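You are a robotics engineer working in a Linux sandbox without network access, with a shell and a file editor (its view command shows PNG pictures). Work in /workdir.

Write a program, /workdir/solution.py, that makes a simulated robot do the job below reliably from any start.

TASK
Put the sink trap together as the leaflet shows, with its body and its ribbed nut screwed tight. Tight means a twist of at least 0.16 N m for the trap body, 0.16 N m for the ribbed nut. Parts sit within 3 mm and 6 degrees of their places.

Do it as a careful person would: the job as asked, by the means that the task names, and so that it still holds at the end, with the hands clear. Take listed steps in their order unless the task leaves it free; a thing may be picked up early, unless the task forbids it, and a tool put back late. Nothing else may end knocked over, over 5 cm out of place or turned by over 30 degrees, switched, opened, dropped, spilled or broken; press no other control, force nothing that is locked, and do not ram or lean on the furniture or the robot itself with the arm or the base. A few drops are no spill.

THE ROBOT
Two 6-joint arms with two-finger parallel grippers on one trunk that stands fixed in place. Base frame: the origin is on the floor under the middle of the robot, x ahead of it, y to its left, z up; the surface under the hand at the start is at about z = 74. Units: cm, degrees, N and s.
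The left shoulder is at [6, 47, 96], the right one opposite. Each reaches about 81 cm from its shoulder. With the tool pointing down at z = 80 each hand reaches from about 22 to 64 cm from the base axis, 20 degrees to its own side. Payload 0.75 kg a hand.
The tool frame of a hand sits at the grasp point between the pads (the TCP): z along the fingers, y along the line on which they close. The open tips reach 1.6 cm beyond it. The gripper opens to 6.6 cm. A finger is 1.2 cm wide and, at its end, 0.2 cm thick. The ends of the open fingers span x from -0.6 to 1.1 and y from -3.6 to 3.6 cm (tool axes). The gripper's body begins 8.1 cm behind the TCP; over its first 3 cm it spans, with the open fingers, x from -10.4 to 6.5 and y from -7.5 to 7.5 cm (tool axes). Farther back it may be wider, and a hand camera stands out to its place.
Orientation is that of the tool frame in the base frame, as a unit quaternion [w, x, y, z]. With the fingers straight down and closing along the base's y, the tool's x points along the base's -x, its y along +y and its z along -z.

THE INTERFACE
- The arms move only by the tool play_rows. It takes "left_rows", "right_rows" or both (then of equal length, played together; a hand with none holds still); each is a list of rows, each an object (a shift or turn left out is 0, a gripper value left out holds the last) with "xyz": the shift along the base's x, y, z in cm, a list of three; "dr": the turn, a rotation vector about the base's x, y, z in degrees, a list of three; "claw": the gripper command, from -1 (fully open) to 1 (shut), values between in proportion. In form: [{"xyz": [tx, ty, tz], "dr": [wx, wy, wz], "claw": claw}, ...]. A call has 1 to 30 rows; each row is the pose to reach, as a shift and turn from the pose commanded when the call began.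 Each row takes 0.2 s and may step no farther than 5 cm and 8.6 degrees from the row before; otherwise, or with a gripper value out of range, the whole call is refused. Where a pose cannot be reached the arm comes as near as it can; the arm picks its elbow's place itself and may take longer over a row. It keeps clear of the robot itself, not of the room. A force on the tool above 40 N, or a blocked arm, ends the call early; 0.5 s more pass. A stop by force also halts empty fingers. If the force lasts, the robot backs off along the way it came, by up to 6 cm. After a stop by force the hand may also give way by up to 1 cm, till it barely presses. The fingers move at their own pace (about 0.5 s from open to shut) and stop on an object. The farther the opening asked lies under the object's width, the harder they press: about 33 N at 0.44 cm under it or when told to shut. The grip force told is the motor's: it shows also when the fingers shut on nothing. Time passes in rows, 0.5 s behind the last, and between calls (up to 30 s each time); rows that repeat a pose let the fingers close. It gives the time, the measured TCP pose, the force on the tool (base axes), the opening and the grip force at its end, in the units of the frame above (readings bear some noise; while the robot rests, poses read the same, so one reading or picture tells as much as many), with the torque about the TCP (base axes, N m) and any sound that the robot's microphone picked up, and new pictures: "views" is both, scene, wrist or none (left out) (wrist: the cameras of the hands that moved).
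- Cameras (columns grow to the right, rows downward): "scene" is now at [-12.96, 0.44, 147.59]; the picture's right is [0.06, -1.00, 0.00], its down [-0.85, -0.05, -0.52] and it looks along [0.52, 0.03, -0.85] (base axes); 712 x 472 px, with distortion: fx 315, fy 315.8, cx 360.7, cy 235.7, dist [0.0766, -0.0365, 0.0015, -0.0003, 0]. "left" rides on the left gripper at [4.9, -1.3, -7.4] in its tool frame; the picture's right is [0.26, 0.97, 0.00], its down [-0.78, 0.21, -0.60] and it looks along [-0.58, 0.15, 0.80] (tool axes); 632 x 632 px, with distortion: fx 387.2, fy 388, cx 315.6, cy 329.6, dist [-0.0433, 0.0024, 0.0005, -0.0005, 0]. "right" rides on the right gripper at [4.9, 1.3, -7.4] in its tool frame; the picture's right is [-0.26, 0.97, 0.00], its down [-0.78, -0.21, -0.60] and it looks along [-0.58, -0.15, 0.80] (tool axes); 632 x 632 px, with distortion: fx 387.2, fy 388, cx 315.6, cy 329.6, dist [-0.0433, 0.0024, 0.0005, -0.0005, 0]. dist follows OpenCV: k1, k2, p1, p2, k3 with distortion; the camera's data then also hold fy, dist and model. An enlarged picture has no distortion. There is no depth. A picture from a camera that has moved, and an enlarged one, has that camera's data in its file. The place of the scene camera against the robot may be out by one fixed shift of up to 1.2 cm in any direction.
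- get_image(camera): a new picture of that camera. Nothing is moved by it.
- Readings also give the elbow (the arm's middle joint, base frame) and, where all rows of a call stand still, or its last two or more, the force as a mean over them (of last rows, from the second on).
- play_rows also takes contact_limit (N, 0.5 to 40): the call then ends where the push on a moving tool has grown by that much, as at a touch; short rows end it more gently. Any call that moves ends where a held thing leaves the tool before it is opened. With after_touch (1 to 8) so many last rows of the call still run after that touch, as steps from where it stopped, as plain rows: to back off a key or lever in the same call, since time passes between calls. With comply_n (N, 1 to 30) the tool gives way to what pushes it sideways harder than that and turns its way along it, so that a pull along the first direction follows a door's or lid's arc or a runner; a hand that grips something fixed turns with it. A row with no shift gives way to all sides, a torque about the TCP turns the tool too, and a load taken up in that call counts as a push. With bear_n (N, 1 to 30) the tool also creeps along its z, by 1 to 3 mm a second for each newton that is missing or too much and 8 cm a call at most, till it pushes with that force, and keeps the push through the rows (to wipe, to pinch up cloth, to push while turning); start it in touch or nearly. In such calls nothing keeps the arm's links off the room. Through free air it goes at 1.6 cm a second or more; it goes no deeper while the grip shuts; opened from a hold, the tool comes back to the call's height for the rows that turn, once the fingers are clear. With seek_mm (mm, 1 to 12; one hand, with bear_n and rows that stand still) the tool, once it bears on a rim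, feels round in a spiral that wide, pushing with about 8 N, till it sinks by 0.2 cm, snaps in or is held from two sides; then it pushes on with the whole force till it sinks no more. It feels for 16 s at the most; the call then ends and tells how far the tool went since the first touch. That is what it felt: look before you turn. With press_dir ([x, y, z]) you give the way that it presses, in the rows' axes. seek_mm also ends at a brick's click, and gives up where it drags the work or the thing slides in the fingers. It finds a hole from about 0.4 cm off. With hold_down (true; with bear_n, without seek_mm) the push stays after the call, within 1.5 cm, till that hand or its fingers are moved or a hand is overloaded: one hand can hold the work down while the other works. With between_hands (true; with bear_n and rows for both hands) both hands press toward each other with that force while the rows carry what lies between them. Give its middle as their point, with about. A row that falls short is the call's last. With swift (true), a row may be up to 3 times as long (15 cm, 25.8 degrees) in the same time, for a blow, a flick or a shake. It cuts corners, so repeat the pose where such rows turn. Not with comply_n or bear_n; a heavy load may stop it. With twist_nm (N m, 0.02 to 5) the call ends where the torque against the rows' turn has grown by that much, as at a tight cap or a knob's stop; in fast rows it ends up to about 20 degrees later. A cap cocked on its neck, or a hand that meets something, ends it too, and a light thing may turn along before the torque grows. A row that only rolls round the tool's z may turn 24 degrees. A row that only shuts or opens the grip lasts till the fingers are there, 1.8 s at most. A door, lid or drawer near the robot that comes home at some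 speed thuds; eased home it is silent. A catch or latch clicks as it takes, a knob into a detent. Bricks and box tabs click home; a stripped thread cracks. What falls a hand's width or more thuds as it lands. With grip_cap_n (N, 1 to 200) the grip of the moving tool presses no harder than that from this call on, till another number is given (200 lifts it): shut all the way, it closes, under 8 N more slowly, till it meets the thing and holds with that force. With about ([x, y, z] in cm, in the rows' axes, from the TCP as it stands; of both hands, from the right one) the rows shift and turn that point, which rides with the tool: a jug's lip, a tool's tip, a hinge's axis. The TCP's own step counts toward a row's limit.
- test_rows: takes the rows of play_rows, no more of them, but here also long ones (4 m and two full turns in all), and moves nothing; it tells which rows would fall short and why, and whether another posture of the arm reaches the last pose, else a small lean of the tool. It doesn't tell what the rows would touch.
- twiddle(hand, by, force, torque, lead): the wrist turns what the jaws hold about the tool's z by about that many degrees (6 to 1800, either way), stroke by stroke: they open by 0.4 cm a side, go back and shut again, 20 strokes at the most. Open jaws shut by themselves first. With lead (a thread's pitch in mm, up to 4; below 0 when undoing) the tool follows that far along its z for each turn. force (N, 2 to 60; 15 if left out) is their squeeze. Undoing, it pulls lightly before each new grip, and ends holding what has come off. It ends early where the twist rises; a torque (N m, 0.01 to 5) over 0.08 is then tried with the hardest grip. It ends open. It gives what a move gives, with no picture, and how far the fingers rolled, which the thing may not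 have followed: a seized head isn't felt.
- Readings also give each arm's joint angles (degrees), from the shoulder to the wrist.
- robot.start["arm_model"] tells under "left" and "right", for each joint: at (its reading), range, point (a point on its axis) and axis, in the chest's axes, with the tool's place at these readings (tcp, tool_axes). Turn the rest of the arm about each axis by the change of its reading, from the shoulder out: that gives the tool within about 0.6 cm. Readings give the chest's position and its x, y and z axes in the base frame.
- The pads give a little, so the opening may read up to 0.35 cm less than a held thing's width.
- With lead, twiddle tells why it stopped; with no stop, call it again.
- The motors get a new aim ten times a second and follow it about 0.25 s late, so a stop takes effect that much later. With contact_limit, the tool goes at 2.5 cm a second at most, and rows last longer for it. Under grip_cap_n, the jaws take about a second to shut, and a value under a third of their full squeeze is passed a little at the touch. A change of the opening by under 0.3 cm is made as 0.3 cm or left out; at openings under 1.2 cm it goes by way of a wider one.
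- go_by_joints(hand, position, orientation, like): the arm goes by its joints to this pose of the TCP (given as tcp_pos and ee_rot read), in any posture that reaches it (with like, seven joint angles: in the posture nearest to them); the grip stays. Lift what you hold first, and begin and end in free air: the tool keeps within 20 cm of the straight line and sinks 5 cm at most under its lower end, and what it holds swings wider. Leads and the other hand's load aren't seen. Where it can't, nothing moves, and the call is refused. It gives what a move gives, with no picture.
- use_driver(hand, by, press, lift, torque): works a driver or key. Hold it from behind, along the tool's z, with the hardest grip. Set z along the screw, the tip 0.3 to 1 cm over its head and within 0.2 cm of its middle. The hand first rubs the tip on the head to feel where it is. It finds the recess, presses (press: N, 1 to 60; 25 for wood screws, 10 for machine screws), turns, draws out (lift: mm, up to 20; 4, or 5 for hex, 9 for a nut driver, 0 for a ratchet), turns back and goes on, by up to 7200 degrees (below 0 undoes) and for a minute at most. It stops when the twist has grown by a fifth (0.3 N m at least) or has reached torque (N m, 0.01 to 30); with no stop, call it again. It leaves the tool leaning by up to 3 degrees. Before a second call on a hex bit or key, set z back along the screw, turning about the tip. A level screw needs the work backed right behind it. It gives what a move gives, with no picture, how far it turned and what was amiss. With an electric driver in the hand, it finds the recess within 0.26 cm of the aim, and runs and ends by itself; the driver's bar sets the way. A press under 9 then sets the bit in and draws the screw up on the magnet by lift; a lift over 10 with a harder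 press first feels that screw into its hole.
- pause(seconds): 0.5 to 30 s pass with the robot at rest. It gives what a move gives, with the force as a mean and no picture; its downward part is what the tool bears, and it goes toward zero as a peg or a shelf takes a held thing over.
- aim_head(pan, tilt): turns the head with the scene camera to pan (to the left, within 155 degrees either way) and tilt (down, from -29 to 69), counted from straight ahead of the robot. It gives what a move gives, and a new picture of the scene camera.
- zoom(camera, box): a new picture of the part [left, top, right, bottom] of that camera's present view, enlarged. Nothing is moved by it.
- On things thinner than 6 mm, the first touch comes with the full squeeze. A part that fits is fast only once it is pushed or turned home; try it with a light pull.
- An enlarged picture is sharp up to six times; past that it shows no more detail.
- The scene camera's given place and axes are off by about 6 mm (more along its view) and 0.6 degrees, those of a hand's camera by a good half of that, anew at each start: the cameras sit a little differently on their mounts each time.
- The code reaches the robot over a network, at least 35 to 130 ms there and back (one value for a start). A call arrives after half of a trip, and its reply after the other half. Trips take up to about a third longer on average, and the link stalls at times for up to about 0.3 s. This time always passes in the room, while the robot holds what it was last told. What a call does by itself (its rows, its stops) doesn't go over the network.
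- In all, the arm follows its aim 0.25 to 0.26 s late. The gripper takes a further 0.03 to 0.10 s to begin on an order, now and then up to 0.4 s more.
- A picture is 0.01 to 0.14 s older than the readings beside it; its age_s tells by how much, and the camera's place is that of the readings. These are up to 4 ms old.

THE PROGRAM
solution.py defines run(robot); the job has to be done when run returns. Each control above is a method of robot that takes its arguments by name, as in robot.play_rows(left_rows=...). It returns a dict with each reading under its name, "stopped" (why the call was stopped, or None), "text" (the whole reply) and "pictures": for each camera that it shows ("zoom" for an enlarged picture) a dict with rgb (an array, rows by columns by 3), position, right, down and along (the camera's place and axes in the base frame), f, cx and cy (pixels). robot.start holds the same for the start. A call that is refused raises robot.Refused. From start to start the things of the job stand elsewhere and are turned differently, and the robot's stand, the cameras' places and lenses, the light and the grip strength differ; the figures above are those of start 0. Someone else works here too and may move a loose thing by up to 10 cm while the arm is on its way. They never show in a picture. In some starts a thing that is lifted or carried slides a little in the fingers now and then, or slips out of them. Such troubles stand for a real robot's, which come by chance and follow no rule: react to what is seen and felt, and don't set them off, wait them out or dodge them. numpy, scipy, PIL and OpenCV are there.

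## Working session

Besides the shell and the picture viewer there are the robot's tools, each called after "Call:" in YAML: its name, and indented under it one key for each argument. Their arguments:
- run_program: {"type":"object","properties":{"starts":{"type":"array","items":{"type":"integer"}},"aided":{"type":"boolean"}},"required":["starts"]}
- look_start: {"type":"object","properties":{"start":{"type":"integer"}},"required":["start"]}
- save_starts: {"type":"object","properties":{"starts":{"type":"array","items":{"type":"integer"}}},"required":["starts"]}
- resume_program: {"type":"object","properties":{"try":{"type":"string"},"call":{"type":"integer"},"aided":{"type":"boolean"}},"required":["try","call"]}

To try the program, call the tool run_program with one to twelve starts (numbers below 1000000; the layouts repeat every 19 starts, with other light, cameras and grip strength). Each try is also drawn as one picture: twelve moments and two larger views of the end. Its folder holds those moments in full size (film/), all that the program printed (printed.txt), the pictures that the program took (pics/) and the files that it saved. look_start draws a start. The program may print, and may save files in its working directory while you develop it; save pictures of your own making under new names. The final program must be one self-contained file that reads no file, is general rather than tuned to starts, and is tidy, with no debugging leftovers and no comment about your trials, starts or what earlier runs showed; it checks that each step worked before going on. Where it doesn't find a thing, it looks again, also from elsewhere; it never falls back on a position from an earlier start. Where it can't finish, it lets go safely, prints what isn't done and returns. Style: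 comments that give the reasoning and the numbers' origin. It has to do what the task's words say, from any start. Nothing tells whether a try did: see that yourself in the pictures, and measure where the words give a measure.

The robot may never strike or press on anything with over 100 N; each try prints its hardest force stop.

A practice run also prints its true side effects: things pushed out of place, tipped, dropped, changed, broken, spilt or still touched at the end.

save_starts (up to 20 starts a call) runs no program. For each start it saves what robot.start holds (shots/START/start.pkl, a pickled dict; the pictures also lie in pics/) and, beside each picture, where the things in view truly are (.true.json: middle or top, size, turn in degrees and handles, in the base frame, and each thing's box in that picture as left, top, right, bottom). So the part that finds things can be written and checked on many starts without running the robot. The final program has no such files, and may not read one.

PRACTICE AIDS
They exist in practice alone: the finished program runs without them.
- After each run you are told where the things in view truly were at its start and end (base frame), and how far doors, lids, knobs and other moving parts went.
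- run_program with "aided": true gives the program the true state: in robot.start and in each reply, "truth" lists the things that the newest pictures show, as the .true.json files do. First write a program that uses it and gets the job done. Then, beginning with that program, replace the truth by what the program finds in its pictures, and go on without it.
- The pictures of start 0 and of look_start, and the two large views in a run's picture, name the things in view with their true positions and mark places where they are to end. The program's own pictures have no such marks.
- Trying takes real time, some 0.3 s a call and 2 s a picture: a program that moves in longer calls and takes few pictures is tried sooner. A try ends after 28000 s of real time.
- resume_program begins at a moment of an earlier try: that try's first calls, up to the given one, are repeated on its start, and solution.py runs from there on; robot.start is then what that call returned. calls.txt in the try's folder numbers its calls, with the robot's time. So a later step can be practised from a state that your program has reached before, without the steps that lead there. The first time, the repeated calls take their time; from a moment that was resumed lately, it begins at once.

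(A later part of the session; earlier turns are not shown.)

```bash
cd /workdir && cat src/i_job.py
```

```text
# ------------------------------------------------------------------------------------------
# The job.
# ------------------------------------------------------------------------------------------
# What each part goes onto, and the heights on that at which it enters and comes to rest.
JOINTS = {BASKET: (BOWL, 5.6, 0.35), SEAL: (BOWL, 5.6, 4.2), BODY: (BOWL, 5.6, 5.5), PIPE: (BODY, 8.0, 5.8),
          WASHER: (PIPE, 8.5, 2.2), NUT: (PIPE, 6.58, 1.9), SOCKET: (PIPE, 8.5, 6.7),
          GRID: (SOCKET, 4.0, 2.42), STOPPER: (GRID, 1.8, 0.25)}
THREADS, PITCH = {BODY: 0.9, NUT: 0.9}, 0.3     # how far the screwed parts sink, and in one turn
# For each ring: the radius of the tube that it goes over, how deep its far side is hooked behind
# that, by how much that side keeps clear on the way down, and how far it is then drawn beyond snug.
HOOKS = {SEAL: (2.5, 0.35, 0.15, 0.03), WASHER: (1.6, 0.2, 0.25, 0.17)}
# The task asks for 0.16 N m.  The roll joint's own friction adds up to 0.05 to the reading, and
# its noise is some 0.02, so a reading of 0.25 is safely tight, and 0.32 is aimed at.
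TIGHT, FIRM = 0.25, 0.32
STROKE = 300        # degrees; the roll joint has 344
TRIES = 8           # for each step; setting a part down to take it anew is one of them


def seat_of(part):
    """The place on its support nearest to where a part is; a screwed one may be on its way down."""
    rest = JOINTS[part.shape][2]
    height = np.clip(part.local[2, 3], rest - THREADS.get(part.shape, 0), rest)
    return pose(height * UP, yaw(bearing(part.local[:3, 0])))


class Job(Hands):
    @property
    def mishaps(self):
        """What ends a step but not the job; a fit with too little to go on raises a ValueError."""
        return Trouble, self.robot.Refused, ValueError

    def support(self, part):
        return self.parts[JOINTS[part.shape][0]]

    def top(self):
        """The point on the trap's axis that is level with its highest part."""
        height = max(apply(part.pose, part.shape.height * UP)[2] for part in self.trap())
        return np.r_[self.parts[BOWL].pose[:2, 3], height]

    def cameras(self, arm):
        return [arm.camera, self.scene if arm.other.parked else arm.other.camera]

    def prepare(self):
        for arm in self.arms:
            arm.settle()
            self.move(arm, arm.by_joints(arm.angles, arm.solve(arm.parking)))
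            arm.parked = True
        self.find_board()
        self.survey()
        for arm in self.arms:
            self.calibrate(arm)
        self.find_board()       # the scene camera's error is known by now, too
        self.survey()
        # Each ring lies on two bars that run along x, 1 cm past it on either side.
        self.bars = [self.parts[ring].pose[:3, 3] + [(x * (ring.radius + 1), y * ring.radius, -0.1)
                                                     for x in np.linspace(-1, 1, 9) for y in (-0.42, 0.42)]
                     for ring in RINGS if self.parts[ring].found]
        self.prepared = True

    def stand(self, bowl):
        """The trap is built where both hands reach it and have room; the bowl is taken there."""
        self.site = bowl.pose[:3, 3]
        best = min(self.places(1.0, -4.2), key=self.site_cost)
        # Moving it is worth a small gain at first, and only a large one once it is loaded.
        if lean(bowl.pose) > 3 or self.site_cost(self.site) > self.site_cost(best) + (4 if bowl.fitted else 0.7):
            goals = spins(pose(best))
            plan = self.plan(bowl, bowl.pose, goals, 0)
            if plan.arm or len(self.trap()) < 2:    # a loaded one that can't be taken is left where it is
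                self.site, bowl.fitted = best, len(self.trap()) > 1
                return self.shift(bowl, plan if plan.arm else self.relay(bowl, goals))
        bowl.fitted = True

    def add(self, part):
        """Take a part to the trap, by way of the board if no one grip serves at both ends."""
        support, (_, entry, rest) = self.support(part), JOINTS[part.shape]
        if not self.stuck(part):
            goals = spins(upright(support.pose) @ pose((entry + 0.7 if part.shape in RINGS else rest) * UP))
            lift = self.top()[2] + 2 - goals[0][2, 3]
            if part.shape is PIPE and lean(part.pose) > 45 and part.pose[0, 2] > 0:     # its ends are alike
                part.local = part.local @ pose(PIPE.height * UP, pitch(180))
            plan = self.plan(part, part.pose, goals, lift)
            # A cost of 6 is a grip with 6 mm of room, or at the limit of a joint and rolled as well.
            relay = self.relay(part, goals, lift, plan.cost - 2) if plan.cost > 6 else Plan()
            if relay.arm or not plan.arm:
                return self.shift(part, relay)
            arm = plan.arm
            self.pick(part, plan)
            self.go(arm, pose(lift * UP) @ plan.goal @ inverse(part.local), sinking=True)
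            self.observe_from(arm.other, apply(support.pose, support.shape.height * UP))
            (self.hook if part.shape in RINGS else self.insert)(arm, plan.goal)
            self.release(arm, support)
            self.withdraw(arm)
            self.inspect(part, self.cameras(arm))
        # A seal that has stuck on the thread may look like one that is down, so it is always pushed.
        if self.stuck(part) and (part.shape is SEAL or not part.fitted):
            self.coax(part)
        if not part.fitted:
            raise Trouble(f"the {part.shape.name} isn't in its place")

    def stuck(self, part):
        """Is this a ring that is nearly round its tube?  One that hangs beside it is taken up again."""
        middle = apply(part.local, part.shape.middle)
        return (part.shape in RINGS and part.carrier and lean(part.local) < 25
                and length(middle[:2]) < 0.55 and middle[2] < JOINTS[part.shape][1] + 0.45)

    def sight_support(self, views, support, shares=(1, 5)):
        """The trap is loose on the board and its upper parts have play, so a touch shifts them."""
        bowl = self.parts[BOWL]
        for share in shares:
            self.belief.loosen(bowl, [0.07 * share, 0.07 * share, 0, 0, 0, 0])
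            if self.sight(views, support, [[0.01, 0.01, 0.01, 0.4 * share, 0.4 * share, 0]], support.local[:3, 3]):
                return True
        return False

    def aim(self, arm, shares=(1, 5)):
        """Measure the load against the mouth of its support, with both hands' cameras."""
        part, support = arm.load, self.support(arm.load)
        points = apply(support.pose, support.shape.skin)
        views = self.watch(arm, self.cameras(arm), corners(points[points[:, 2] > points[:, 2].max() - 6], 0.5))
        if not views or not self.sight_support(views, support, shares):
            raise Trouble(f"the {part.shape.name} isn't seen over the {support.shape.name}")

    def insert(self, arm, goal):
        """Lower the load into its support.  The tightest fits have 0.5 mm of play, so it may land
        on the rim; then it goes up and tries again, later on a little off the measured axis."""
        part, support, (_, entry, rest) = arm.load, self.support(arm.load), JOINTS[arm.load.shape]

        def mark(height):
            return apply(support.pose, height * UP) + aside

        def sink(height, **options):
            return arm.glide(mark(height), part.local[:3, 3], **options)
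        self.aim(arm)
        for aside in [0, 0, *(0.07 * heading(angle) for angle in range(0, 1000, 144))]:
            axes = turn(swing(goal[:3, 2], support.pose[:3, 2])) @ goal[:3, :3]
            self.move(arm, arm.run_up(pose(mark(entry + 1.3), axes) @ inverse(part.local)), sinking=True)
            sink(entry + 0.25)
            self.aim(arm)
            depth = max(entry - 0.6, rest)
            sink(depth)
            if part.pose[2, 3] < mark(depth)[2] + 0.25:
                # It is only let down, not pressed: the loose trap would rock.
                return sink(rest + 0.1, within=0.1)
        raise Trouble(f"the {part.shape.name} doesn't go in")

    def hook_pose(self, arm, goal):
        """The tool's pose in which a ring is tilted by 8 mm across, its far side down behind the
        tube.  Also that side's inner edge in the tool frame, the way from it to the fingers (which
        is across the arm), and the tilt as a rotation vector."""
        ring, (tube, depth, _, _) = arm.load, HOOKS[arm.load.shape]
        rim = apply(self.support(ring).pose, JOINTS[ring.shape][1] * UP)
        pinched = unit(apply(inverse(ring.local), PINCH) * [1, 1, 0])
        way = np.cross(UP, heading(bearing(rim - arm.shoulder)))
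        way *= np.sign(way @ goal[:3, :3] @ pinched)
        tilt = np.degrees(0.4 / tube) * np.cross(way, UP)
        tool = pose(axes=turn(tilt) @ yaw(bearing(way) - bearing(pinched))) @ inverse(ring.local)
        edge = apply(ring.local, -ring.shape.solids[0].start[:, 0].min() * pinched)
        return pose(rim - tube * way - depth * UP - apply(tool, edge)) @ tool, edge, way, tilt

    def hook(self, arm, goal):
        """A ring has 0.5 mm of play, and a finger inside it.  Its far side is hooked behind the tube
        and drawn snug, which centres it.  Only if it is then seen round the tube is it let go.  That
        finger has to stay over the rim: caught between ring and tube, it would lift the ring off."""
        ring, support, entry = arm.load, self.support(arm.load), JOINTS[arm.load.shape][1]
        _, _, loose, snug = HOOKS[ring.shape]
        for _ in range(4):
            for height in (2.5, 1.3):
                self.aim(arm)
                tool, edge, way, tilt = self.hook_pose(arm, goal)
                hover = pose(height * UP - loose * way) @ tool
                self.move(arm, arm.straight(arm.pose, hover)[:-1] + arm.run_up(hover), sinking=True)
            arm.glide(apply(tool, edge) - loose * way, edge, within=0.05)
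            arm.sidestep(apply(tool, edge) + snug * way, edge)
            tips = skin(fingers_at(arm.width), np.eye(4))
            if ring.shape is SEAL:
                arm.settle()        # or the tool would creep another 2 mm down before it has let go
            else:
                # Small and tall, the washer would jam at this tilt, so it is rocked nearly level,
                # with the fingertips down on the rim.  Its far side is to stay 3.5 mm down.
                free = apply(inverse(ring.local), tips)[:, 2].min()
                vector = (np.clip(0.35 - free, 0.05, 0.4) / 0.8 - 1) * tilt
                level = about(apply(arm.pose, edge), vector) @ arm.pose
                arm.rock(edge, vector, apply(level, tips)[:, 2].min() - apply(support.pose, entry * UP)[2])
            self.aim(arm, shares=(5,))
            over, tips = inverse(support.pose) @ ring.pose, apply(inverse(support.pose) @ arm.pose, tips)
            if (length(over[:2, 3]) < 0.2 and apply(over, ring.shape.skin)[:, 2].min() < entry - 0.12
                    and (ring.shape is WASHER or tips[:, 2].min() > entry + 0.1)):
                return
            self.withdraw(arm, 2.5)
        raise Trouble(f"the {ring.shape.name} doesn't go over the {support.shape.name}")

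    def coax(self, ring):
        """Bring down a ring that has stuck at a slant: the fingertips slide down both sides of the
        tube, one of them onto the ring's high side."""
        support, (_, entry, rest) = self.support(ring), JOINTS[ring.shape]
        width, low = 2 * HOOKS[ring.shape][0] + 0.2, heading(bearing(ring.pose[:3, 2]))
        tips = apply(support.pose, (rest + ring.shape.height + 0.45) * UP)
        tools = [pose(tips - axes @ PINCH, axes) for slant in (10, 20, 30) for side in range(0, 360, 15)
                 for axes in [yaw(side) @ pitch(-slant) @ DOWN]]
        choices = [(min(lean(ring.local) / 3, 3) * (1 - abs(tool[:3, 1] @ low)) + 2 * (1 + tool[2, 2]), tool, (), tool)
                   for tool in tools]
        under = [part for part in self.trap() if part is not ring]
        _, tool, arm = min(((*Room(self, arm, under, [ring]).best(choices, width, entry - rest + 1), arm)
                            for arm in self.arms), key=lambda choice: choice[0])
        if tool is None:
            raise Trouble(f"there is no way to push the {ring.shape.name} down")

        def sink(height, aside):
            """The lowest corner of the fingertips is 0.45 cm under their middle."""
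            self.go(arm, pose(apply(support.pose, (entry + 2.5) * UP) + aside - tips) @ tool, sinking=True)
            self.sight_support([self.picture(camera, corners(skin(ring.members, ring.pose), 3))
                                for camera in self.cameras(arm)], support)
            arm.glide(apply(support.pose, (entry + 0.6) * UP) + aside, PINCH)
            arm.glide(apply(support.pose, (height + 0.45) * UP) + aside, PINCH, within=0.06)
        if arm.other.parked:
            self.observe_from(arm.other, tips)
        if ring.shape is SEAL and length(ring.local[:2, 3]) > 0.15:
            # Its high side lies on the rim; it comes off that once the low side is flush with the bowl.
            arm.open_to(WIDEST)
            sink(rest - 0.4, 0.2 * low)
            arm.open_to(2 * BOWL.radius - 0.15)
            arm.open_to(WIDEST)
            self.withdraw(arm, 4)
        arm.open_to(width)
        sink(rest + ring.shape.height, 0.04 * low)
        arm.open_to(width + 1.2)
        self.withdraw(arm, entry - rest + 1.5)
        self.inspect(ring, self.cameras(arm))

    def tinted(self, views, ring):
        """A ring's outline is much like that of what it lies against, so its colour has to tell: for
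        each view, the share of its core line that looks more like the ring than like its support."""
        support, shares = self.support(ring), []
        expected = np.subtract(TINTS[ring.shape], TINTS[support.shape])
        core = apply(ring.pose, [WALLS[ring.shape] * heading(angle) + ring.shape.middle for angle in range(0, 360, 8)])
        for view in views:
            first, *others = self.in_the_way(view.camera, ring)
            shown = core[first.visible(view, core, others)]
            behind = support.thing().face(view, self.in_the_way(view.camera, support))
            if len(shown) > 5 and len(behind) > 3:
                tints = view.tints(shown) - view.tint(behind)
                shares.append(np.mean(tint_misfit(tints, expected) < tint_misfit(tints, 0)))
        return shares or [0.0]

    def perch(self, views, part):
        """Measure a part that has stuck on its way in, or hangs on the rim.  Returns if it is there."""
        (_, entry, rest), seat, middle = JOINTS[part.shape], seat_of(part)[:3, :3], part.shape.middle
        guesses = [pose(height * UP, seat) for height in np.arange(rest + 0.5, entry + 0.7, 0.5)]
        slants = (14, 0.1), (26, 0.4), (42, 0.8)        # the steeper it hangs, the farther off the axis
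        for (tilt, aside), angle, sunk in itertools.product(slants, range(0, 360, 30), (0, 0.6)):
            guesses.append(about(middle + entry * UP, tilt * heading(angle), aside * heading(angle - 90) - sunk * UP)
                           @ pose(entry * UP, seat))

        def colour():
            return np.mean(self.tinted(views, part)) if part.shape in RINGS else 1.0

        def promise(guess):
            part.local = guess
            slides = [slide_search(view, part.thing(), self.in_the_way(view.camera, part), 0.25) for view in views]
            return np.mean([found[0][0] if found else 0 for found in slides]) + colour()
        before, outcomes = self.belief.copy(), []
        for guess in sorted(guesses, key=promise)[-6:]:
            self.belief.revert(before)
            if self.measure_from([guess], [0.25, 0.25, 0.3, 5, 5, 10], views, part) and colour() > 0.65:
                matches = [thing.match for view in views for thing in [self.fit(view, part)] if thing]
                outcomes.append((np.mean(matches or [0]) + colour(), self.belief.copy()))
        self.belief.revert(max(outcomes, key=lambda outcome: outcome[0])[1] if outcomes else before)
        return bool(outcomes)

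    def inspect(self, part, cameras, leeway=1.0):
        """See whether a part is in its place on the trap, somewhere else on it, or not there."""
        support, (_, entry, rest) = self.support(part), JOINTS[part.shape]
        if part.carrier is not support:
            part.local, part.carrier = pose(rest * UP), support
        part.local, part.found = seat_of(part), True
        region = np.r_[skin(part.members, part.pose), skin(part.members, support.pose @ pose(entry * UP)),
                       apply(support.pose, support.shape.skin)]
        views = [self.picture(camera, corners(region, 0.8)) for camera in cameras]
        self.sight_support(views, support)
        seated = (self.measure_from([part.local], [0.06, 0.06, 0.15, 1.5, 1.5, 6], views, part)
                  and (part.shape not in RINGS or min(self.tinted(views, part)) > 0.8))
        part.found = seated or self.perch(views, part)
        # The task allows 3 mm and 6 degrees; the rest is left for the measurement.
        miss = inverse(seat_of(part)) @ part.local
        part.fitted = part.found and length(miss[:3, 3]) < 0.25 * leeway and lean(miss) < 4.5 * leeway
        if not part.found:
            self.lose(part)

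    def bare(self, above, part):
        """From the side, a part may be no more than a line on its support's rim.  In a view from
        above, a support that is bare fits worse with the part than without, by 5 cm of edge or more."""
        support, merits = self.support(part), []
        others = [other.thing() for other in self.parts.values() if other.found and other not in (part, support)]
        above.pose, (_, doubt, floor) = self.scene.pose, self.doubt(self.scene, support)
        for riders in ([], [(part.shape, part.local)]):
            thing = Thing(support.members + riders, support.pose)
            locate(above, thing, others, 2.5 * doubt + 9 * floor + np.diag([0.04, 0.04, 0.01, 0, 0, 0]))
            merits.append((thing.match - 0.4) * thing.seen)
        return merits[0] > merits[1] + 2

    def review(self, part):
        """After a mishap: has the part got onto the trap, and are the ones before it still on?
        Those were seen in their places before, so only a plain change counts."""
        above = self.picture(self.scene, corners(self.top()[None], 7))
        cameras = [arm.camera for arm in self.arms if self.observe_from(arm, self.top() - 3 * UP)] or [self.scene]
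        for camera in cameras:
            self.look_round(self.picture(camera))
        doubtful = [(part, 1.0)] * bool(part.carrier or not part.found)
        doubtful += [(other, 2.5) for other in self.trap()[:0:-1] if other is not part]
        for other, leeway in itertools.takewhile(lambda entry: not entry[0].tight, doubtful):
            self.inspect(other, cameras, leeway)
            if other.found and not self.bare(above, other):
                break       # whatever is still on the trap shows that the parts under it are, too
            self.lose(other)
        for arm in self.arms:
            self.park(arm)

    def screw(self, part):
        """Turn a part down its thread, stroke by stroke, with the tool upright on its axis."""
        arm = self.arms[np.argmin(self.reaches(part.pose[:3, 3]))]
        tips, home = PINCH * UP, JOINTS[part.shape][2] - THREADS[part.shape]

        def over(height, way=1):
            tool = pose(apply(part.pose, GRIPS[part.shape][1] * UP) + height * UP + tips, DOWN)
            return tool @ pose(axes=yaw(-way * STROKE / 2 - arm.solve(tool)[5] + arm.offset.value[5]))
        arm.open_to(opening(part.shape))
        self.go(arm, over(3))
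        self.observe_from(arm.other, apply(part.pose, part.pivot))
        twist = 0.0
        for _ in range(8):      # three turns make four strokes
            self.inspect(part, self.cameras(arm))
            if not part.fitted:
                raise Trouble(f"the {part.shape.name} isn't on its thread")
            if twist > TIGHT and part.local[2, 3] < home + 0.2:
                break
            way = -1 if twist > TIGHT else 1        # one that binds before it is down is cocked
            self.go(arm, over(2, way), sinking=True)
            arm.glide(apply(over(0, way), tips), tips)
            twist = self.stroke(arm, part, way)
            self.withdraw(arm, 2.6)
        else:
            raise Trouble(f"the {part.shape.name} doesn't get tight")
        part.tight = twist
        # At the last the whole trap turns on the board, and the outlet with it.
        body = self.parts[BODY]
        views = [self.picture(camera, corners(apply(body.pose, BODY.centre)[None], 8)) for camera in self.cameras(arm)]
        self.measure_from([seat_of(body) @ pose(axes=yaw(angle)) for angle in range(-90, 21, 15)],
                          [0.05, 0.05, 0.05, 0.3, 0.3, 6], views, body)
        self.withdraw(arm)

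    def stroke(self, arm, part, way):
        """Grip, turn once and let go.  Returns the twist if the thread came to its end, else 0.
        No hand fits under this one to hold the bowl; pressed down with 18 N, its rubber foot
        holds about 0.25 N m, and then slips, so that the thread can't be overtightened."""
        arm.open_to(0.0)
        if not fits_width(arm, part.shape):
            raise Trouble(f"the fingers didn't get the {part.shape.name}")
        start, twist = arm.read[5], 0.0
        step = way * STROKE / 5 * (ROLL + PITCH / 360 * arm.sinking(arm.angles))
        arm.send([arm.command + arm.push(18)] * 2)
        for _ in range(5):
            turned = arm.send([arm.command + step] * 2, twist_nm=0.25 if way > 0 else 0.5)
            if not turned or arm.twist > 0.2:
                twist = self.tighten(arm) if way > 0 else 0.0
                break
        arm.settle()
        arm.open_to(opening(part.shape))
        angle = arm.read[5] - start
        part.local = part.local @ pose(-angle / 360 * PITCH * UP, yaw(-angle))
        self.belief.loosen(self.parts[BOWL], [0.2, 0.2, 0, 0, 0, 0])
        return twist

    def tighten(self, arm):
        """Press harder, but well under the stop at 40 N, and tug in steps of 6 degrees; the foot
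        creeps away from smaller ones.  Returns the mean of the two highest twists read."""
        arm.settle()
        arm.send([arm.command + arm.push(24)] * 2)
        twists = [0.0, 0.0]
        while (len(twists) < 8 and np.mean(twists[-2:]) < FIRM and arm.read[5] < HIGHEST[5] - 6
               and arm.send([arm.command + 6 * ROLL])):
            twists = sorted(twists + [arm.twist])
        return float(np.mean(twists[-2:]))

    def left_to_do(self):
        """The steps that remain, in the leaflet's order, as (name, method, part)."""
        bowl = self.parts[BOWL]
        steps = [("stand the bowl", self.stand, bowl)] * (not bowl.fitted or length(bowl.pose[:3, 3] - self.site) > 3)
        for shape in PARTS[1:]:
            part = self.parts[shape]
            steps += [(f"fit the {shape.name}", self.add, part)] * (not part.fitted)
            steps += [(f"screw the {shape.name} tight", self.screw, part)] * (shape in THREADS and not part.tight)
        return steps

    def advance(self, troubled):
        """Look at how things stand, and do the next step."""
        if not self.prepared:
            return self.prepare()
        # The trap leaned under the touches of the last step; by now it stands straight again.
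        bowl = self.parts[BOWL]
        if bowl.fitted and 1 < lean(bowl.pose) < 20:
            bowl.local = resting(BOWL, upright(bowl.pose)[:3, :3], bowl.pose[:3, 3])
            self.belief.forget(bowl, [0.4, 0.4, 0.02, 0.1, 0.1, 3])
        for part in self.trap()[1:]:
            part.local = seat_of(part)
            self.belief.forget(part, [0.02, 0.02, 0.02, 0.7, 0.7, 3], part.local[:3, 3])
        self.survey()
        part = self.left_to_do()[0][2]
        if troubled and part is not bowl and bowl.found:
            self.review(part)
        for _, step, part in self.left_to_do()[:1]:
            # Even a part that isn't needed yet has to be found, or a hand might sweep it away.
            if any(other in (bowl, part) or not other.sought for other in self.missing()):
                self.comb()
            for needed in (bowl, part):
                if not needed.found:
                    raise Trouble(f"the {needed.shape.name} isn't to be found")
            # A part that stands within 2 cm of the trap would soon be out of the hands' reach.
            for other in self.parts.values() if part is not bowl else ():
                if (other.found and not other.carrier and other not in (part, bowl) and not other.shifted
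                        and gap([(BOWL, np.eye(4))], bowl.pose, skin(other.members, other.pose)) < 2):
                    other.shifted = True
                    return self.shift(other, self.relay(other))
            step(part)

    def recover(self):
        for arm in self.arms:
            for anywhere in (False, False, True):
                with contextlib.suppress(*self.mishaps):
                    self.free(arm, anywhere)
                    break

    def work(self):
        tries, troubled = collections.Counter(), False
        while self.left_to_do() and tries[name := self.left_to_do()[0][0]] < TRIES:
            tries[name] += 1
            try:
                self.advance(troubled)
                troubled = False
            except self.mishaps as trouble:
                print(f"To {name}: {trouble}.")
                troubled = True
                if self.board is not None:
                    self.recover()
        for arm in self.arms if self.board is not None else ():
            with contextlib.suppress(*self.mishaps):
                self.park(arm)


def run(robot):
    job = Job(robot)
    job.work()
    if job.left_to_do():
        print("Not done:", ", ".join(name for name, _, _ in job.left_to_do()) + ".")
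    else:
        print("The trap is together; the twists read", ", ".join(
            f"{job.parts[shape].tight:.2f} N m at the {shape.name}" for shape in THREADS) + ".")
```

```bash
cd /workdir && cat src/h_hands.py src/g_plan.py
```

```text
# ------------------------------------------------------------------------------------------
# Handling: looking, picking up and putting down.
# ------------------------------------------------------------------------------------------
# How far things may have strayed since they were last seen, the likely case first: a part on the
# board, and one in the fingers (it slides along the pads, and turns about the line between them).
NUDGES = ([0.05, 0.05, 0.01, 0.1, 0.1, 0.5], [0.6, 0.6, 0.3, 4, 4, 8])
SLIDES = ([0.08, 0.01, 0.08, 0.3, 1.5, 0.3], [0.5, 0.05, 0.5, 3, 10, 3])


def corners(points, margin):
    return np.array(list(itertools.product(*zip(points.min(0) - margin, points.max(0) + margin))))


def fits_width(arm, shape):
    """Are the fingers shut on this part?  The pads give by up to 0.35 cm."""
    return max(GRIPS[shape][0] - 0.5, 0.06) < arm.width < GRIPS[shape][0] + (0.12 if shape in RINGS else 0.3)


class Hands(Planner):
    def load_of(self, arm):
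        return [(shape, arm.load.local @ at) for shape, at in self.riders(arm.load)] if arm.load else []

    def move(self, arm, path, sinking=False):
        arm.parked = False
        if not arm.follow(path, sinking):
            raise Trouble(f"the {arm.side} arm was stopped ({arm.stopped})")

    def go(self, arm, tool, sinking=False):
        """Take the tool to a pose by a clear route."""
        end = arm.run_up(tool) if sinking else [arm.solve(tool)]
        if arm.freedom(end[-1]) < -4:
            raise Trouble("a pose is out of reach")
        path = Room(self, arm).route(end[0], arm.width, self.load_of(arm))
        if path is not None:
            self.move(arm, path + end[1:], sinking)
        elif arm.other.parked or arm.other.load:
            raise Trouble("there is no clear way for the arm")
        else:
            self.park(arm.other)
            self.go(arm, tool, sinking)

    def park(self, arm):
        if not arm.parked:
            self.go(arm, arm.parking)
            arm.parked = True

    def withdraw(self, arm, height=None):
        """Rise straight up: by a height, or till the hand and its load are over all beside them."""
        if height is None:
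            lowest = skin(fingers_at(arm.width) + self.load_of(arm), arm.pose)[:, 2].min()
            points = Room(self, arm).points
            beside = points[np.linalg.norm((points - apply(arm.pose, PINCH))[:, :2], axis=1) < 4.5]
            height = np.clip(beside[:, 2].max(initial=0) + 1.2 - lowest, 2, 11)
        self.move(arm, arm.straight(arm.pose, pose(height * UP) @ arm.pose))

    def observe_from(self, arm, point):
        """Put an idle hand's camera where it sees a point from the side, as nearly across the other
        camera's view as may be.  A hand that turns over the point sweeps a circle of 13 cm."""
        room, choices = Room(self, arm), []
        # The point is to show 10 degrees under the picture's middle, below the fingers.
        ray = arm.camera.local[:3, :3] @ unit([0, 0.18, 1])
        for side, slant, far in itertools.product(range(-45, 46, 15), (10, 20, 30, 40), (28, 32, 36)):
            axes = yaw(bearing(point - arm.shoulder) + side) @ pitch(-slant) @ DOWN
            tool = pose(point - axes @ (ray * far + arm.camera.local[:3, 3]), axes)
            apart = abs(wrap(bearing(axes @ ray) - bearing(point - arm.other.camera.pose[:3, 3])))
            choices.append((abs(apart - 90) / 30 + (40 - slant) / 20 + far / 10 + 0.3 * room.cost(tool), tool))
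        for cost, tool in sorted(choices, key=lambda choice: choice[0]):
            sight = np.linspace(apply(tool, arm.camera.local[:3, 3]), point - 4 * UP, 30)[:-6]
            if (cost < np.inf and room.clearance(arm.solve(tool), arm.width) > 2.5
                    and min(piece.distance(sight).min() for piece in room.furniture) > 0.5
                    and np.linalg.norm((skin(hand(arm.width), tool) - point)[:, :2], axis=1).min() > 14.5):
                self.go(arm, tool)
                return True
        return False

    def sight(self, views, part, spreads, hinge=None):
        """Measure a part, granting it ever more freedom till it is seen."""
        for spread in spreads:
            self.belief.loosen(part, spread, hinge)
            if any([self.measure(view, part) for view in views]):
                return True
        return False

    def look_round(self, view):
        """Measure all that stands well inside a view, the nearest first.  Returns who wasn't there.
        While the arm's errors are large a wrong first fit would spoil all the others, so it is
        taken back unless most of them bear it out."""
        middles = {part: apply(part.pose, part.pivot) for part in self.parts.values()
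                   if part.found and not part.carrier}
        parts = sorted((part for part in middles if view.off_middle(middles[part]) < 0.9),
                       key=lambda part: length(middles[part] - view.place))
        before = self.belief.copy()
        for first in range(len(parts)):
            there = {part: self.measure(view, part) for part in parts[first:] + parts[:first]}
            absent = [part for part in parts if there[part] is False]
            if sum(map(bool, there.values())) > len(absent):
                return [part for part in absent if length(middles[part] - view.place) < 35]
            self.belief.revert(before)
        return []

    def see_fingers(self, view, arm):
        """Learn a camera's mount from its own hand.  A fit to the fingers' outline has 95 % on edges.
        One that takes a cut-out for it has up to 90 %, so fits from all over the doubt compete; that
        is largest along the view."""
        _, doubt, floor = self.doubt(arm.camera, arm.fingers)
        things = [Thing(arm.fingers.members, pose(view.pose[:3, :3] @ shift) @ arm.pose)
                  for shift in itertools.product((-0.3, 0, 0.3), (-0.3, 0, 0.3), np.linspace(-1.5, 1.5, 7))]
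        for thing in things:
            settle(view, thing, (), arm.pose, 2.5 * doubt + 9 * floor)
        best = max(things, key=lambda thing: thing.match)
        return best.match > 0.92 and self.learn(view, arm.fingers, best)

    def calibrate(self, arm):
        """The arm's offsets and its camera's mount are learnt from safely above the parts, where the
        dark fingers show well against the board."""
        (near, right), (_, left) = self.board
        arm.open_to(WIDEST)
        seen = False
        for x, y, z, side, slant in ((12, 20, 95, -35, 15), (14, 6, 93, -55, 30), (16, 26, 92, 20, 5)):
            tool = pose([near + x, (left + right) / 2 + y * arm.sign, z], yaw(side * arm.sign) @ pitch(-slant) @ DOWN)
            if arm.freedom(arm.solve(tool)) > 3:
                self.go(arm, tool)
                view = self.picture(arm.camera)
                seen = self.see_fingers(view, arm) or seen
                self.look_round(view)
        self.park(arm)
        if not seen:
            raise Trouble(f"the {arm.side} fingers aren't to be made out")

    def missing(self):
        return [part for part in self.parts.values() if not part.found and not part.carrier]

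    def survey(self):
        """With the arms out of the way, see that each thing is where it was, and find what isn't."""
        for arm in self.arms:
            self.park(arm)
        views = self.tiles()
        for part in self.parts.values():
            if part.found and not part.carrier:
                self.belief.loosen(part, [0.1, 0.1, 0, 0, 0, 0])
                there = self.measure(min(views, key=lambda view: view.off_middle(part.pose[:3, 3])), part)
                # What only a hand's camera could make out isn't expected to show from here.
                part.found = there is not False or part.finder is not self.scene
        self.search(views, self.missing())

    def overlook(self, point, attempt):
        """A hand camera's view of a point from 29 cm, in each attempt from another side.  The fingers
        stay 11 cm or more over the board, higher than any part that isn't known to be there."""
        arm = self.arms[np.argmin(self.reaches(point))]
        self.park(arm.other)
        room, ray = Room(self, arm), arm.camera.local[:3, :3] @ unit([0, -0.3, 1])      # above the fingers
        for slant, side in itertools.product((0, 10, 20, -10), np.roll((0, -35, 35), attempt)):
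            axes = yaw(bearing(point - arm.shoulder) + side) @ pitch(-slant) @ DOWN
            tool = pose(point - axes @ (ray * 29 + arm.camera.local[:3, 3]), axes)
            if arm.freedom(arm.solve(tool)) > 3 and room.clearance(arm.solve(tool), arm.width) > 2.5:
                self.go(arm, tool)
                return self.picture(arm.camera)
        return None

    def deny(self, part):
        part.denied.append(part.thing().middle)
        part.found, part.carrier = False, None

    def comb(self):
        """Search for what is missing with the hands' cameras, over the board and the table round
        it, beginning where it is suspected or was last seen."""
        (x, y), sought = self.board.mean(0), self.missing()
        spots = [np.array([x + dx, y + dy, BOARD]) for dx in (-8, 13) for dy in range(-40, 41, 16)]
        spots.sort(key=lambda spot: min(length(spot - part.pose[:3, 3]) for part in sought))
        for spot in [part.hint for part in sought if part.hint is not None] + spots:
            if view := self.missing() and self.overlook(spot, self.combed):
                for other in self.look_round(view):
                    other.found = other.fitted
                missing = self.missing()
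                self.search([view], missing, margin=12)
                # A drawing on the leaflet can pass for a part, but not from two sides.
                for part in missing:
                    view = part.found and self.overlook(part.thing().middle, self.combed + 1)
                    if view and self.measure(view, part, match=0.35) is False:
                        self.deny(part)
        for arm in self.arms:
            self.park(arm)
        for part in sought:
            part.sought = not part.found
        self.combed += 1

    def pick(self, part, plan):
        """Look from a little way back and from just above, sink round the part, shut and lift."""
        arm, shape = plan.arm, part.shape
        part.gripped.append((part.pose @ plan.grip)[:3, :3])
        arm.open_to(opening(shape))
        for back, over, spare in ((5, 2.5, 1.2), (0, 1.3, 0.2)):
            tool = part.pose @ plan.grip @ pose([0, 0, -back])
            points, room = apply(part.pose, shape.skin), Room(self, arm)
            least = max(points[:, 2].max() + over - apply(tool, PINCH)[2], 0)
            hovers = [pose((least + more) * UP) @ tool for more in range(12)]
            self.go(arm, next((at for at in hovers if room.clearance(arm.solve(at), arm.width) > spare), hovers[0]),
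                    sinking=True)
            if not self.sight([self.picture(arm.camera, corners(points, 1 + back / 5))], part, NUDGES):
                self.deny(part)
                raise Trouble(f"the {shape.name} isn't where it was")
        mark = apply(part.pose @ plan.grip, PINCH)
        arm.glide(mark, PINCH, within=0.06)
        if length(apply(arm.pose, PINCH) - mark) > 0.5:
            raise Trouble(f"the hand met something at the {shape.name}")
        self.close(arm, part)
        self.withdraw(arm)
        if not self.watch(arm, [arm.camera]):
            raise Trouble(f"the {shape.name} isn't seen in the fingers")

    def close(self, arm, part):
        arm.open_to(0.0)
        if not fits_width(arm, part.shape):
            raise Trouble(f"the fingers didn't get the {part.shape.name}")
        # The fingers centre the part, and a ring's far side tips up by some 5 degrees.
        local = inverse(arm.pose) @ part.pose
        aside = apply(local, GRIPS[part.shape][1] * UP)[1]
        local[1, 3] += np.sign(aside) * WALLS.get(part.shape, 0) - aside
        spread = [0.15, 0.05, 0.15, 1.5, 2.5, 1.5]
        if part.shape in RINGS:
            local, spread = about(PINCH, [-5 * np.sign(aside), 0, 0]) @ local, [0.15, 0.05, 0.1, 4, 3, 3]
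        part.local, part.carrier, arm.load = local, arm, part
        self.belief.forget(part, spread, PINCH)

    def watch(self, arm, cameras, points=()):
        """Measure the load.  Returns the views, which also show some points, if it was seen."""
        part = arm.load
        if not fits_width(arm, part.shape):
            raise Trouble(f"the {part.shape.name} slipped out of the fingers")
        region = np.array([*corners(apply(part.pose, part.shape.skin), 0.7), *points])
        views = [self.picture(camera, region) for camera in cameras]
        return views if self.sight(views, part, SLIDES, PINCH) else None

    def release(self, arm, support=None):
        part, at = arm.load, arm.load.pose
        arm.open_to(opening(part.shape))
        part.local = inverse(support.pose) @ at if support else at
        part.carrier, arm.load = support, None
        self.belief.forget(part, [0.2, 0.2, 0.1, 2, 2, 3])

    def put_down(self, arm, goal):
        """Set the load down on the board, by touch."""
        part = arm.load
        self.go(arm, pose(3 * UP) @ goal @ inverse(part.local), sinking=True)
        seen = self.watch(arm, [arm.camera])
        tool = goal @ inverse(part.local)
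        self.move(arm, arm.run_up(pose(2 * UP) @ tool), sinking=True)
        arm.glide(apply(tool, PINCH) - (0.15 if seen else 1.0) * UP, PINCH, within=0.2)
        self.release(arm)
        part.local = pose((part.pose[:3, 3] - goal[:3, 3]) * [1, 1, 0]) @ goal
        self.belief.forget(part, [0.3, 0.3, *self.spread(part, goal)[2:5], 5])
        self.withdraw(arm)
        part.found = self.sight([self.picture(arm.camera)], part, NUDGES)

    def shift(self, part, plan):
        if not plan.arm:
            raise Trouble(f"there is no way to move the {part.shape.name}")
        self.pick(part, plan)
        self.put_down(plan.arm, plan.goal)

    def put_away(self, arm):
        """Set the load down wherever the grip that the hand has allows."""
        part, room, load = arm.load, Room(self, arm), self.load_of(arm)
        choices = [(cost, goal @ inverse(part.local), load, goal) for cost, goals in self.clearings(part)
                   for goal in goals]
        _, goal = room.best(choices, opening(part.shape), 3)
        if goal is None:
            raise Trouble(f"there is no place for the {part.shape.name}")
        self.put_down(arm, goal)

    def free(self, arm, anywhere):
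        """Get a hand empty and clear after a mishap; if need be it sets its load down where it is."""
        arm.settle()
        part = arm.load
        if part and fits_width(arm, part.shape):
            if not anywhere:
                self.withdraw(arm)
                return self.put_away(arm)
            arm.glide(apply(arm.pose, PINCH) * [1, 1, 0] + TABLE * UP, PINCH, within=0.5)
        if part:
            self.release(arm)
            part.found = False
        if not arm.parked:
            arm.open_to(arm.width + 2)
            self.withdraw(arm)


# ------------------------------------------------------------------------------------------
# Planning: grips and routes that keep clear of everything.
# ------------------------------------------------------------------------------------------
PINCH = np.array([0.35, 0.0, 1.15])     # the middle of the fingertips, in the tool frame
# Where each part is gripped: its width there and the height on its axis.
GRIPS = {BOWL: (5.8, 3.0), BASKET: (1.0, 6.0), SEAL: (0.34, 0.4), BODY: (3.94, 6.9), PIPE: (3.2, 5.0),
         WASHER: (0.31, 0.66), NUT: (4.92, 1.3), SOCKET: (5.44, 3.5), GRID: (6.0, 1.6), STOPPER: (1.8, 2.6)}
# The rubber rings squash and slide out of a grip across them, so they are pinched by the wall,
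# at this radius, and as high up as will hold them.
WALLS = {SEAL: 2.73, WASHER: 1.8}
Plan = collections.namedtuple("Plan", "cost arm grip goal", defaults=(np.inf, None, None, None))


def grips(shape, at):
    """The grips on a part at a pose, as (cost, tool in the part's frame), in groups that differ
    by a turn about its axis.  The fingers point downward and close nearly on the level."""
    up = at[2, :3]
    slants = (0, 10, 20, 30) if shape in RINGS else (0, 15, 25, 35, 45, 55, 65, 75, 90, 115, 135)
    # Slanted by some 28 degrees, the hand's camera looks under the part at what it goes onto.
    liked = 8 if shape in RINGS else 28
    for slant in sorted({*slants, *np.negative(slants) * (shape not in RINGS)}, key=lambda s: abs(s - liked)):
        for wall in (1, -1) if shape in RINGS else (0,):
            group = []
            for side in bearing(up) + np.arange(0, 360, 15):
                axes = yaw(side) @ pitch(-slant) @ DOWN
                if up @ axes[:, 2] < -0.4 and abs(up @ axes[:, 1]) < 0.4:
                    place = GRIPS[shape][1] * UP + wall * WALLS.get(shape, 0) * axes[:, 1]
                    cost = abs(abs(slant) - liked) / 20 + 0.6 * (slant < 0) + 4 * abs(up @ axes[:, 1])
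                    group.append((cost, pose(place - axes @ PINCH, axes)))
            yield group


def spins(at):
    return [at @ pose(axes=yaw(angle)) for angle in range(0, 360, 15)]


def opening(shape):
    return min(GRIPS[shape][0] + (1.0 if shape in RINGS else 2.2), WIDEST)


def hand(width):
    return fingers_at(width) + [(PALM, np.eye(4))]


def skin(members, at):
    return np.concatenate([apply(at @ place, shape.skin) for shape, place in members])


def gap(members, at, points):
    """From some shapes at a pose to the nearest of some points (3 cm if it is farther)."""
    local, least = apply(inverse(at), points), 3.0
    for shape, place in members:
        near = local[np.square(local - apply(place, shape.centre)).sum(1) < (shape.size + 3) ** 2]
        for solid in shape.solids if len(near) else ():
            least = min(least, solid.distance(apply(inverse(place @ solid.frame), near)).min())
    return least


class Room:
    """All that an arm has to keep clear of, as things stand.  The fingers may come right up to
    the parts that are at hand, and those that are gone don't count."""

    def __init__(self, world, arm, at_hand=(), gone=()):
        self.world, self.arm = world, arm
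        held = world.with_riders(arm.load) if arm.load else []
        parts = [part for part in world.parts.values() if (part.found or part.fitted) and part not in held]
        links = arm.other.chain(arm.other.angles)[2]
        rods = np.r_[np.linspace(links[1], links[2], 12), np.linspace(links[2], links[3], 12)]
        self.points = np.concatenate(
            [skin(part.members, part.pose) for part in parts if part not in (*at_hand, *gone)]
            + [skin(hand(arm.other.width), arm.other.pose)]
            + world.bars * (not at_hand or at_hand[0].shape not in RINGS)
            + [rods + 4 * way for way in np.r_[np.eye(3), -np.eye(3)]])
        self.near = np.concatenate([np.zeros((0, 3))] + [skin(part.members, part.pose) for part in at_hand])
        # The leaflet leans back by 30 degrees from 2 cm behind the board, or behind a part that
        # lies there; the wall is 17 cm to the right; the robot's deck and its arms' bases are near.
        (_, right), (far, _) = world.board
        foot = max([far + 1.5] + [skin(part.members, part.pose)[:, 0].max() + 1 for part in parts])
        self.furniture = [Block([(foot + x + 0.45 * z, y, TABLE + z) for x in (0, 50)
                                 for y in (-90, 90) for z in (0, 30)]),
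                          box((-50, 150), (right - 60, right - 16), (0, 200)),
                          box((-50, 17.5), (-90, 90), (0, 83.5)),
                          box((-10, 16), (37, 57), (0, 100)), box((-10, 16), (-57, -37), (0, 100))]

    def clearance(self, angles, width, load=()):
        """The least gap round the forearm, the hand and its load.  The fingertips and the load may
        come down to the ground, so their height counts 1 cm more."""
        tool, _, (_, _, elbow, wrist, _, _) = self.arm.chain(angles)
        palm, rest = skin([(PALM, np.eye(4))], tool), skin(fingers_at(width) + list(load), tool)
        along = np.clip((self.points - elbow) @ unit(wrist - elbow), 0, FOREARM)
        forearm = np.linalg.norm(self.points - elbow - np.outer(along, unit(wrist - elbow)), axis=1).min() - 4
        return min(palm[:, 2].min() - BOARD, (rest[:, 2] - self.world.level(rest, 1)).min() + 1, forearm,
                   gap(hand(width) + list(load), tool, self.points),
                   *[piece.distance(np.r_[palm[::3], rest[::3]]).min() for piece in self.furniture])

    def cost(self, tool):
        """How awkward a pose is for the arm: near a limit, or with the forearm rolled, which brings
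        more joints and their friction into a fine move.  The waist steers best, so the fingers
        had better close across the arm."""
        angles = self.arm.solve(tool)
        freedom = self.arm.freedom(angles)
        return np.inf if freedom < 0 else (4 * max(0, 1 - freedom / 12) ** 2 + (angles[3] / 60) ** 2
                                           + 0.4 * abs(tool[:3, 1] @ heading(angles[0])))

    def best(self, choices, width, lift, bound=np.inf):
        """Of some (cost, tool pose, load, anything) the cheapest cost and its last item, once the
        arm and the clearance are counted, there and on the way down from lift cm higher."""
        best = (bound, None)
        priced = [(cost + self.cost(tool), tool, *rest) for cost, tool, *rest in choices]
        for cost, tool, load, item in sorted(priced, key=lambda choice: choice[0]):
            if cost >= best[0]:
                break
            cost += 0.5 * self.cost(pose(lift * UP) @ tool)
            room = 3.0
            for at in [pose(share * lift * UP) @ tool for share in (0, 0.3, 1)]:
                if cost < best[0] and room > 0.4:
                    room = min(room, self.clearance(self.arm.solve(at), width, load),
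                               gap([(PALM, np.eye(4))], at, self.near),
                               20 * gap(fingers_at(width), at, self.near))
            cost += 4 * max(0, 1.3 - room) + 0.3 * max(0, 2.5 - room)
            if room > 0.4 and cost < best[0]:
                best = (cost, item)
        return best if best[1] is not None else (np.inf, None)

    def route(self, goal, width, load):
        """A path by the joints to some angles, raised by the shoulder just where it has to be."""
        arm = self.arm
        path = np.array([arm.angles] + arm.by_joints(arm.angles, goal))
        places = np.array([arm.tool(angles)[:3, 3] for angles in path])
        gone = np.r_[0, np.cumsum(np.linalg.norm(np.diff(places, axis=0), axis=1)
                                  + 0.2 * np.abs(np.diff(path[:, 3:], axis=0)).max(1))]
        # 2 cm of room covers the corners that the joints cut; the two ends may have less.
        first, last = (self.clearance(angles, width, load) for angles in path[[0, -1]])
        if last < 0:
            return None
        wanted = np.minimum(2.0, np.minimum(first + 0.4 * gone, last + 0.4 * (gone[-1] - gone)) - 0.05)
        lifts = np.zeros(len(path))
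        while True:
            smooth = (lifts - 1.2 * np.abs(gone[:, None] - gone)).max(1)
            raised = path - np.outer(smooth, SHOULDER)
            tight = [i for i, angles in enumerate(raised) if self.clearance(angles, width, load) < wanted[i]]
            if not tight:
                break
            lifts[tight] = smooth[tight] + 2
            if lifts.max() > 40:
                return None
        corners = [path[0], *raised, path[-1]]
        return [step for a, b in zip(corners, corners[1:])
                for step in np.linspace(a, b, int(abs(b[1] - a[1]) / 3) + 2)[1:]
                ] if smooth.any() else list(path[1:])


class Planner(World):
    def plan(self, part, start, goals, lift, bound=np.inf):
        """The best arm and grip to take a part from a pose to one of some goals: on the board, or
        on the trap, coming down from lift cm above."""
        stand_in, gone = Part(part.shape, self.riders(part)), self.with_riders(part)
        stand_in.local, best, width = start, Plan(bound), opening(part.shape)
        # A ring that hangs on a tube is taken above the rim, or the tube would be pinched with it.
        floor = apply(part.carrier.pose, part.carrier.shape.height * UP)[2] + 0.4 if (
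            part.carrier and part.shape in RINGS) else 0

        def worn(tool):
            """A grip that has come to nothing twice is given up for one that is 25 degrees from it."""
            return 1.5 * max(sum(length(turn_of(tool[:3, :3] @ axes.T)) < 25 for axes in part.gripped) - 1, 0)
        for arm in self.arms:
            here = Room(self, arm, [stand_in] + self.trap() * bool(part.carrier), gone)
            there = Room(self, arm, self.trap() * bool(lift), gone)
            for group in grips(part.shape, start):
                cost, grip = here.best([(cost + worn(start @ grip), start @ grip, (), grip) for cost, grip in group
                                        if apply(start @ grip, PINCH)[2] > floor], width, 4, best.cost)
                if grip is not None:
                    load = [(shape, inverse(grip) @ at) for shape, at in stand_in.members]
                    cost, goal = there.best([(cost, goal @ grip, load, goal) for goal in goals],
                                            width, lift or 3, best.cost)
                    best = best if goal is None else Plan(cost, arm, grip, goal)
        return best if best.arm else Plan()

    def elbow_room(self, place, part):
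        """The gaps on the level from a place to the other parts, and to the bars."""
        clouds = [skin(other.members, other.pose) for other in self.parts.values()
                  if other.found and other not in self.with_riders(part)]
        return [np.array([np.linalg.norm((cloud - place)[:, :2], axis=1).min() for cloud in group])
                for group in (clouds, self.bars)]

    def reaches(self, place):
        return np.array([length((place - arm.shoulder)[:2]) for arm in self.arms])

    def site_cost(self, place):
        """How poor a place is for building the trap.  An upright hand reaches the nut up to 57 cm
        from its shoulder, a slanted one the top up to 63; a hand needs some 9 cm beside the trap."""
        parts, bars = self.elbow_room(place, self.parts[BOWL])
        reaches = self.reaches(place)
        return (np.square(np.maximum(reaches - 54, 0)).sum() / 25 + 5 * max(reaches.min() - 56.5, 0)
                + np.square(np.maximum(9 - parts, 0)).sum() / 5 + 5 * np.maximum(4.5 - bars, 0).sum()
                + 100 * (parts < 4).sum())

    def clearings(self, part):
        """Poses in which a part can be set down, with room round it and well within reach."""
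        def crowding(place):
            parts, bars = self.elbow_room(place, part)
            room = np.r_[parts, bars + 2, length((place - self.site)[:2]) - 5].min() - part.shape.size
            return 3 * max(0, 4 - room)
        free = [(crowding(place), self.reaches(place), place) for place in self.places(2.5, -1.5 - part.shape.size)]
        places = []
        for whose in ([0], [1], [0, 1]) * 2:        # 44 cm from a shoulder is the most comfortable
            cost, _, place = min(free, key=lambda entry: entry[0] + np.abs(entry[1][whose] - 44).max() / 6)
            free = [entry for entry in free if length(entry[2] - place) > 5]
            places.append((cost, place))
        for cost, place in places:
            towards = bearing(self.arms[np.argmin(self.reaches(place))].shoulder - place)
            for axes, _ in attitudes(part.shape):
                # It is stood upright or laid down; then it is easiest to stand up with its top towards the arm.
                lies = abs(axes[2, 2]) < 0.5
                for side in (0, -50, 50) if lies else (0,) * int(axes[2, 2] == 1):
                    at = resting(part.shape, yaw(towards + side - bearing(axes[:, 2])) @ axes, place)
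                    yield cost, [at] if lies and part.shape is BODY else spins(at)

    def relay(self, part, goals=None, lift=0, bound=np.inf):
        """The best way to set a part down elsewhere, so that it can go on to some goals."""
        best = Plan(bound)
        for cost, stops in sorted(self.clearings(part), key=lambda entry: entry[0]):
            first = self.plan(part, part.pose, stops, 0, best.cost - cost)
            if first.arm:
                cost += first.cost
                cost += self.plan(part, first.goal, goals, lift, best.cost - cost).cost if goals else 0
                best = min(best, first._replace(cost=cost), key=lambda plan: plan.cost)
        return best if best.arm else Plan()
```

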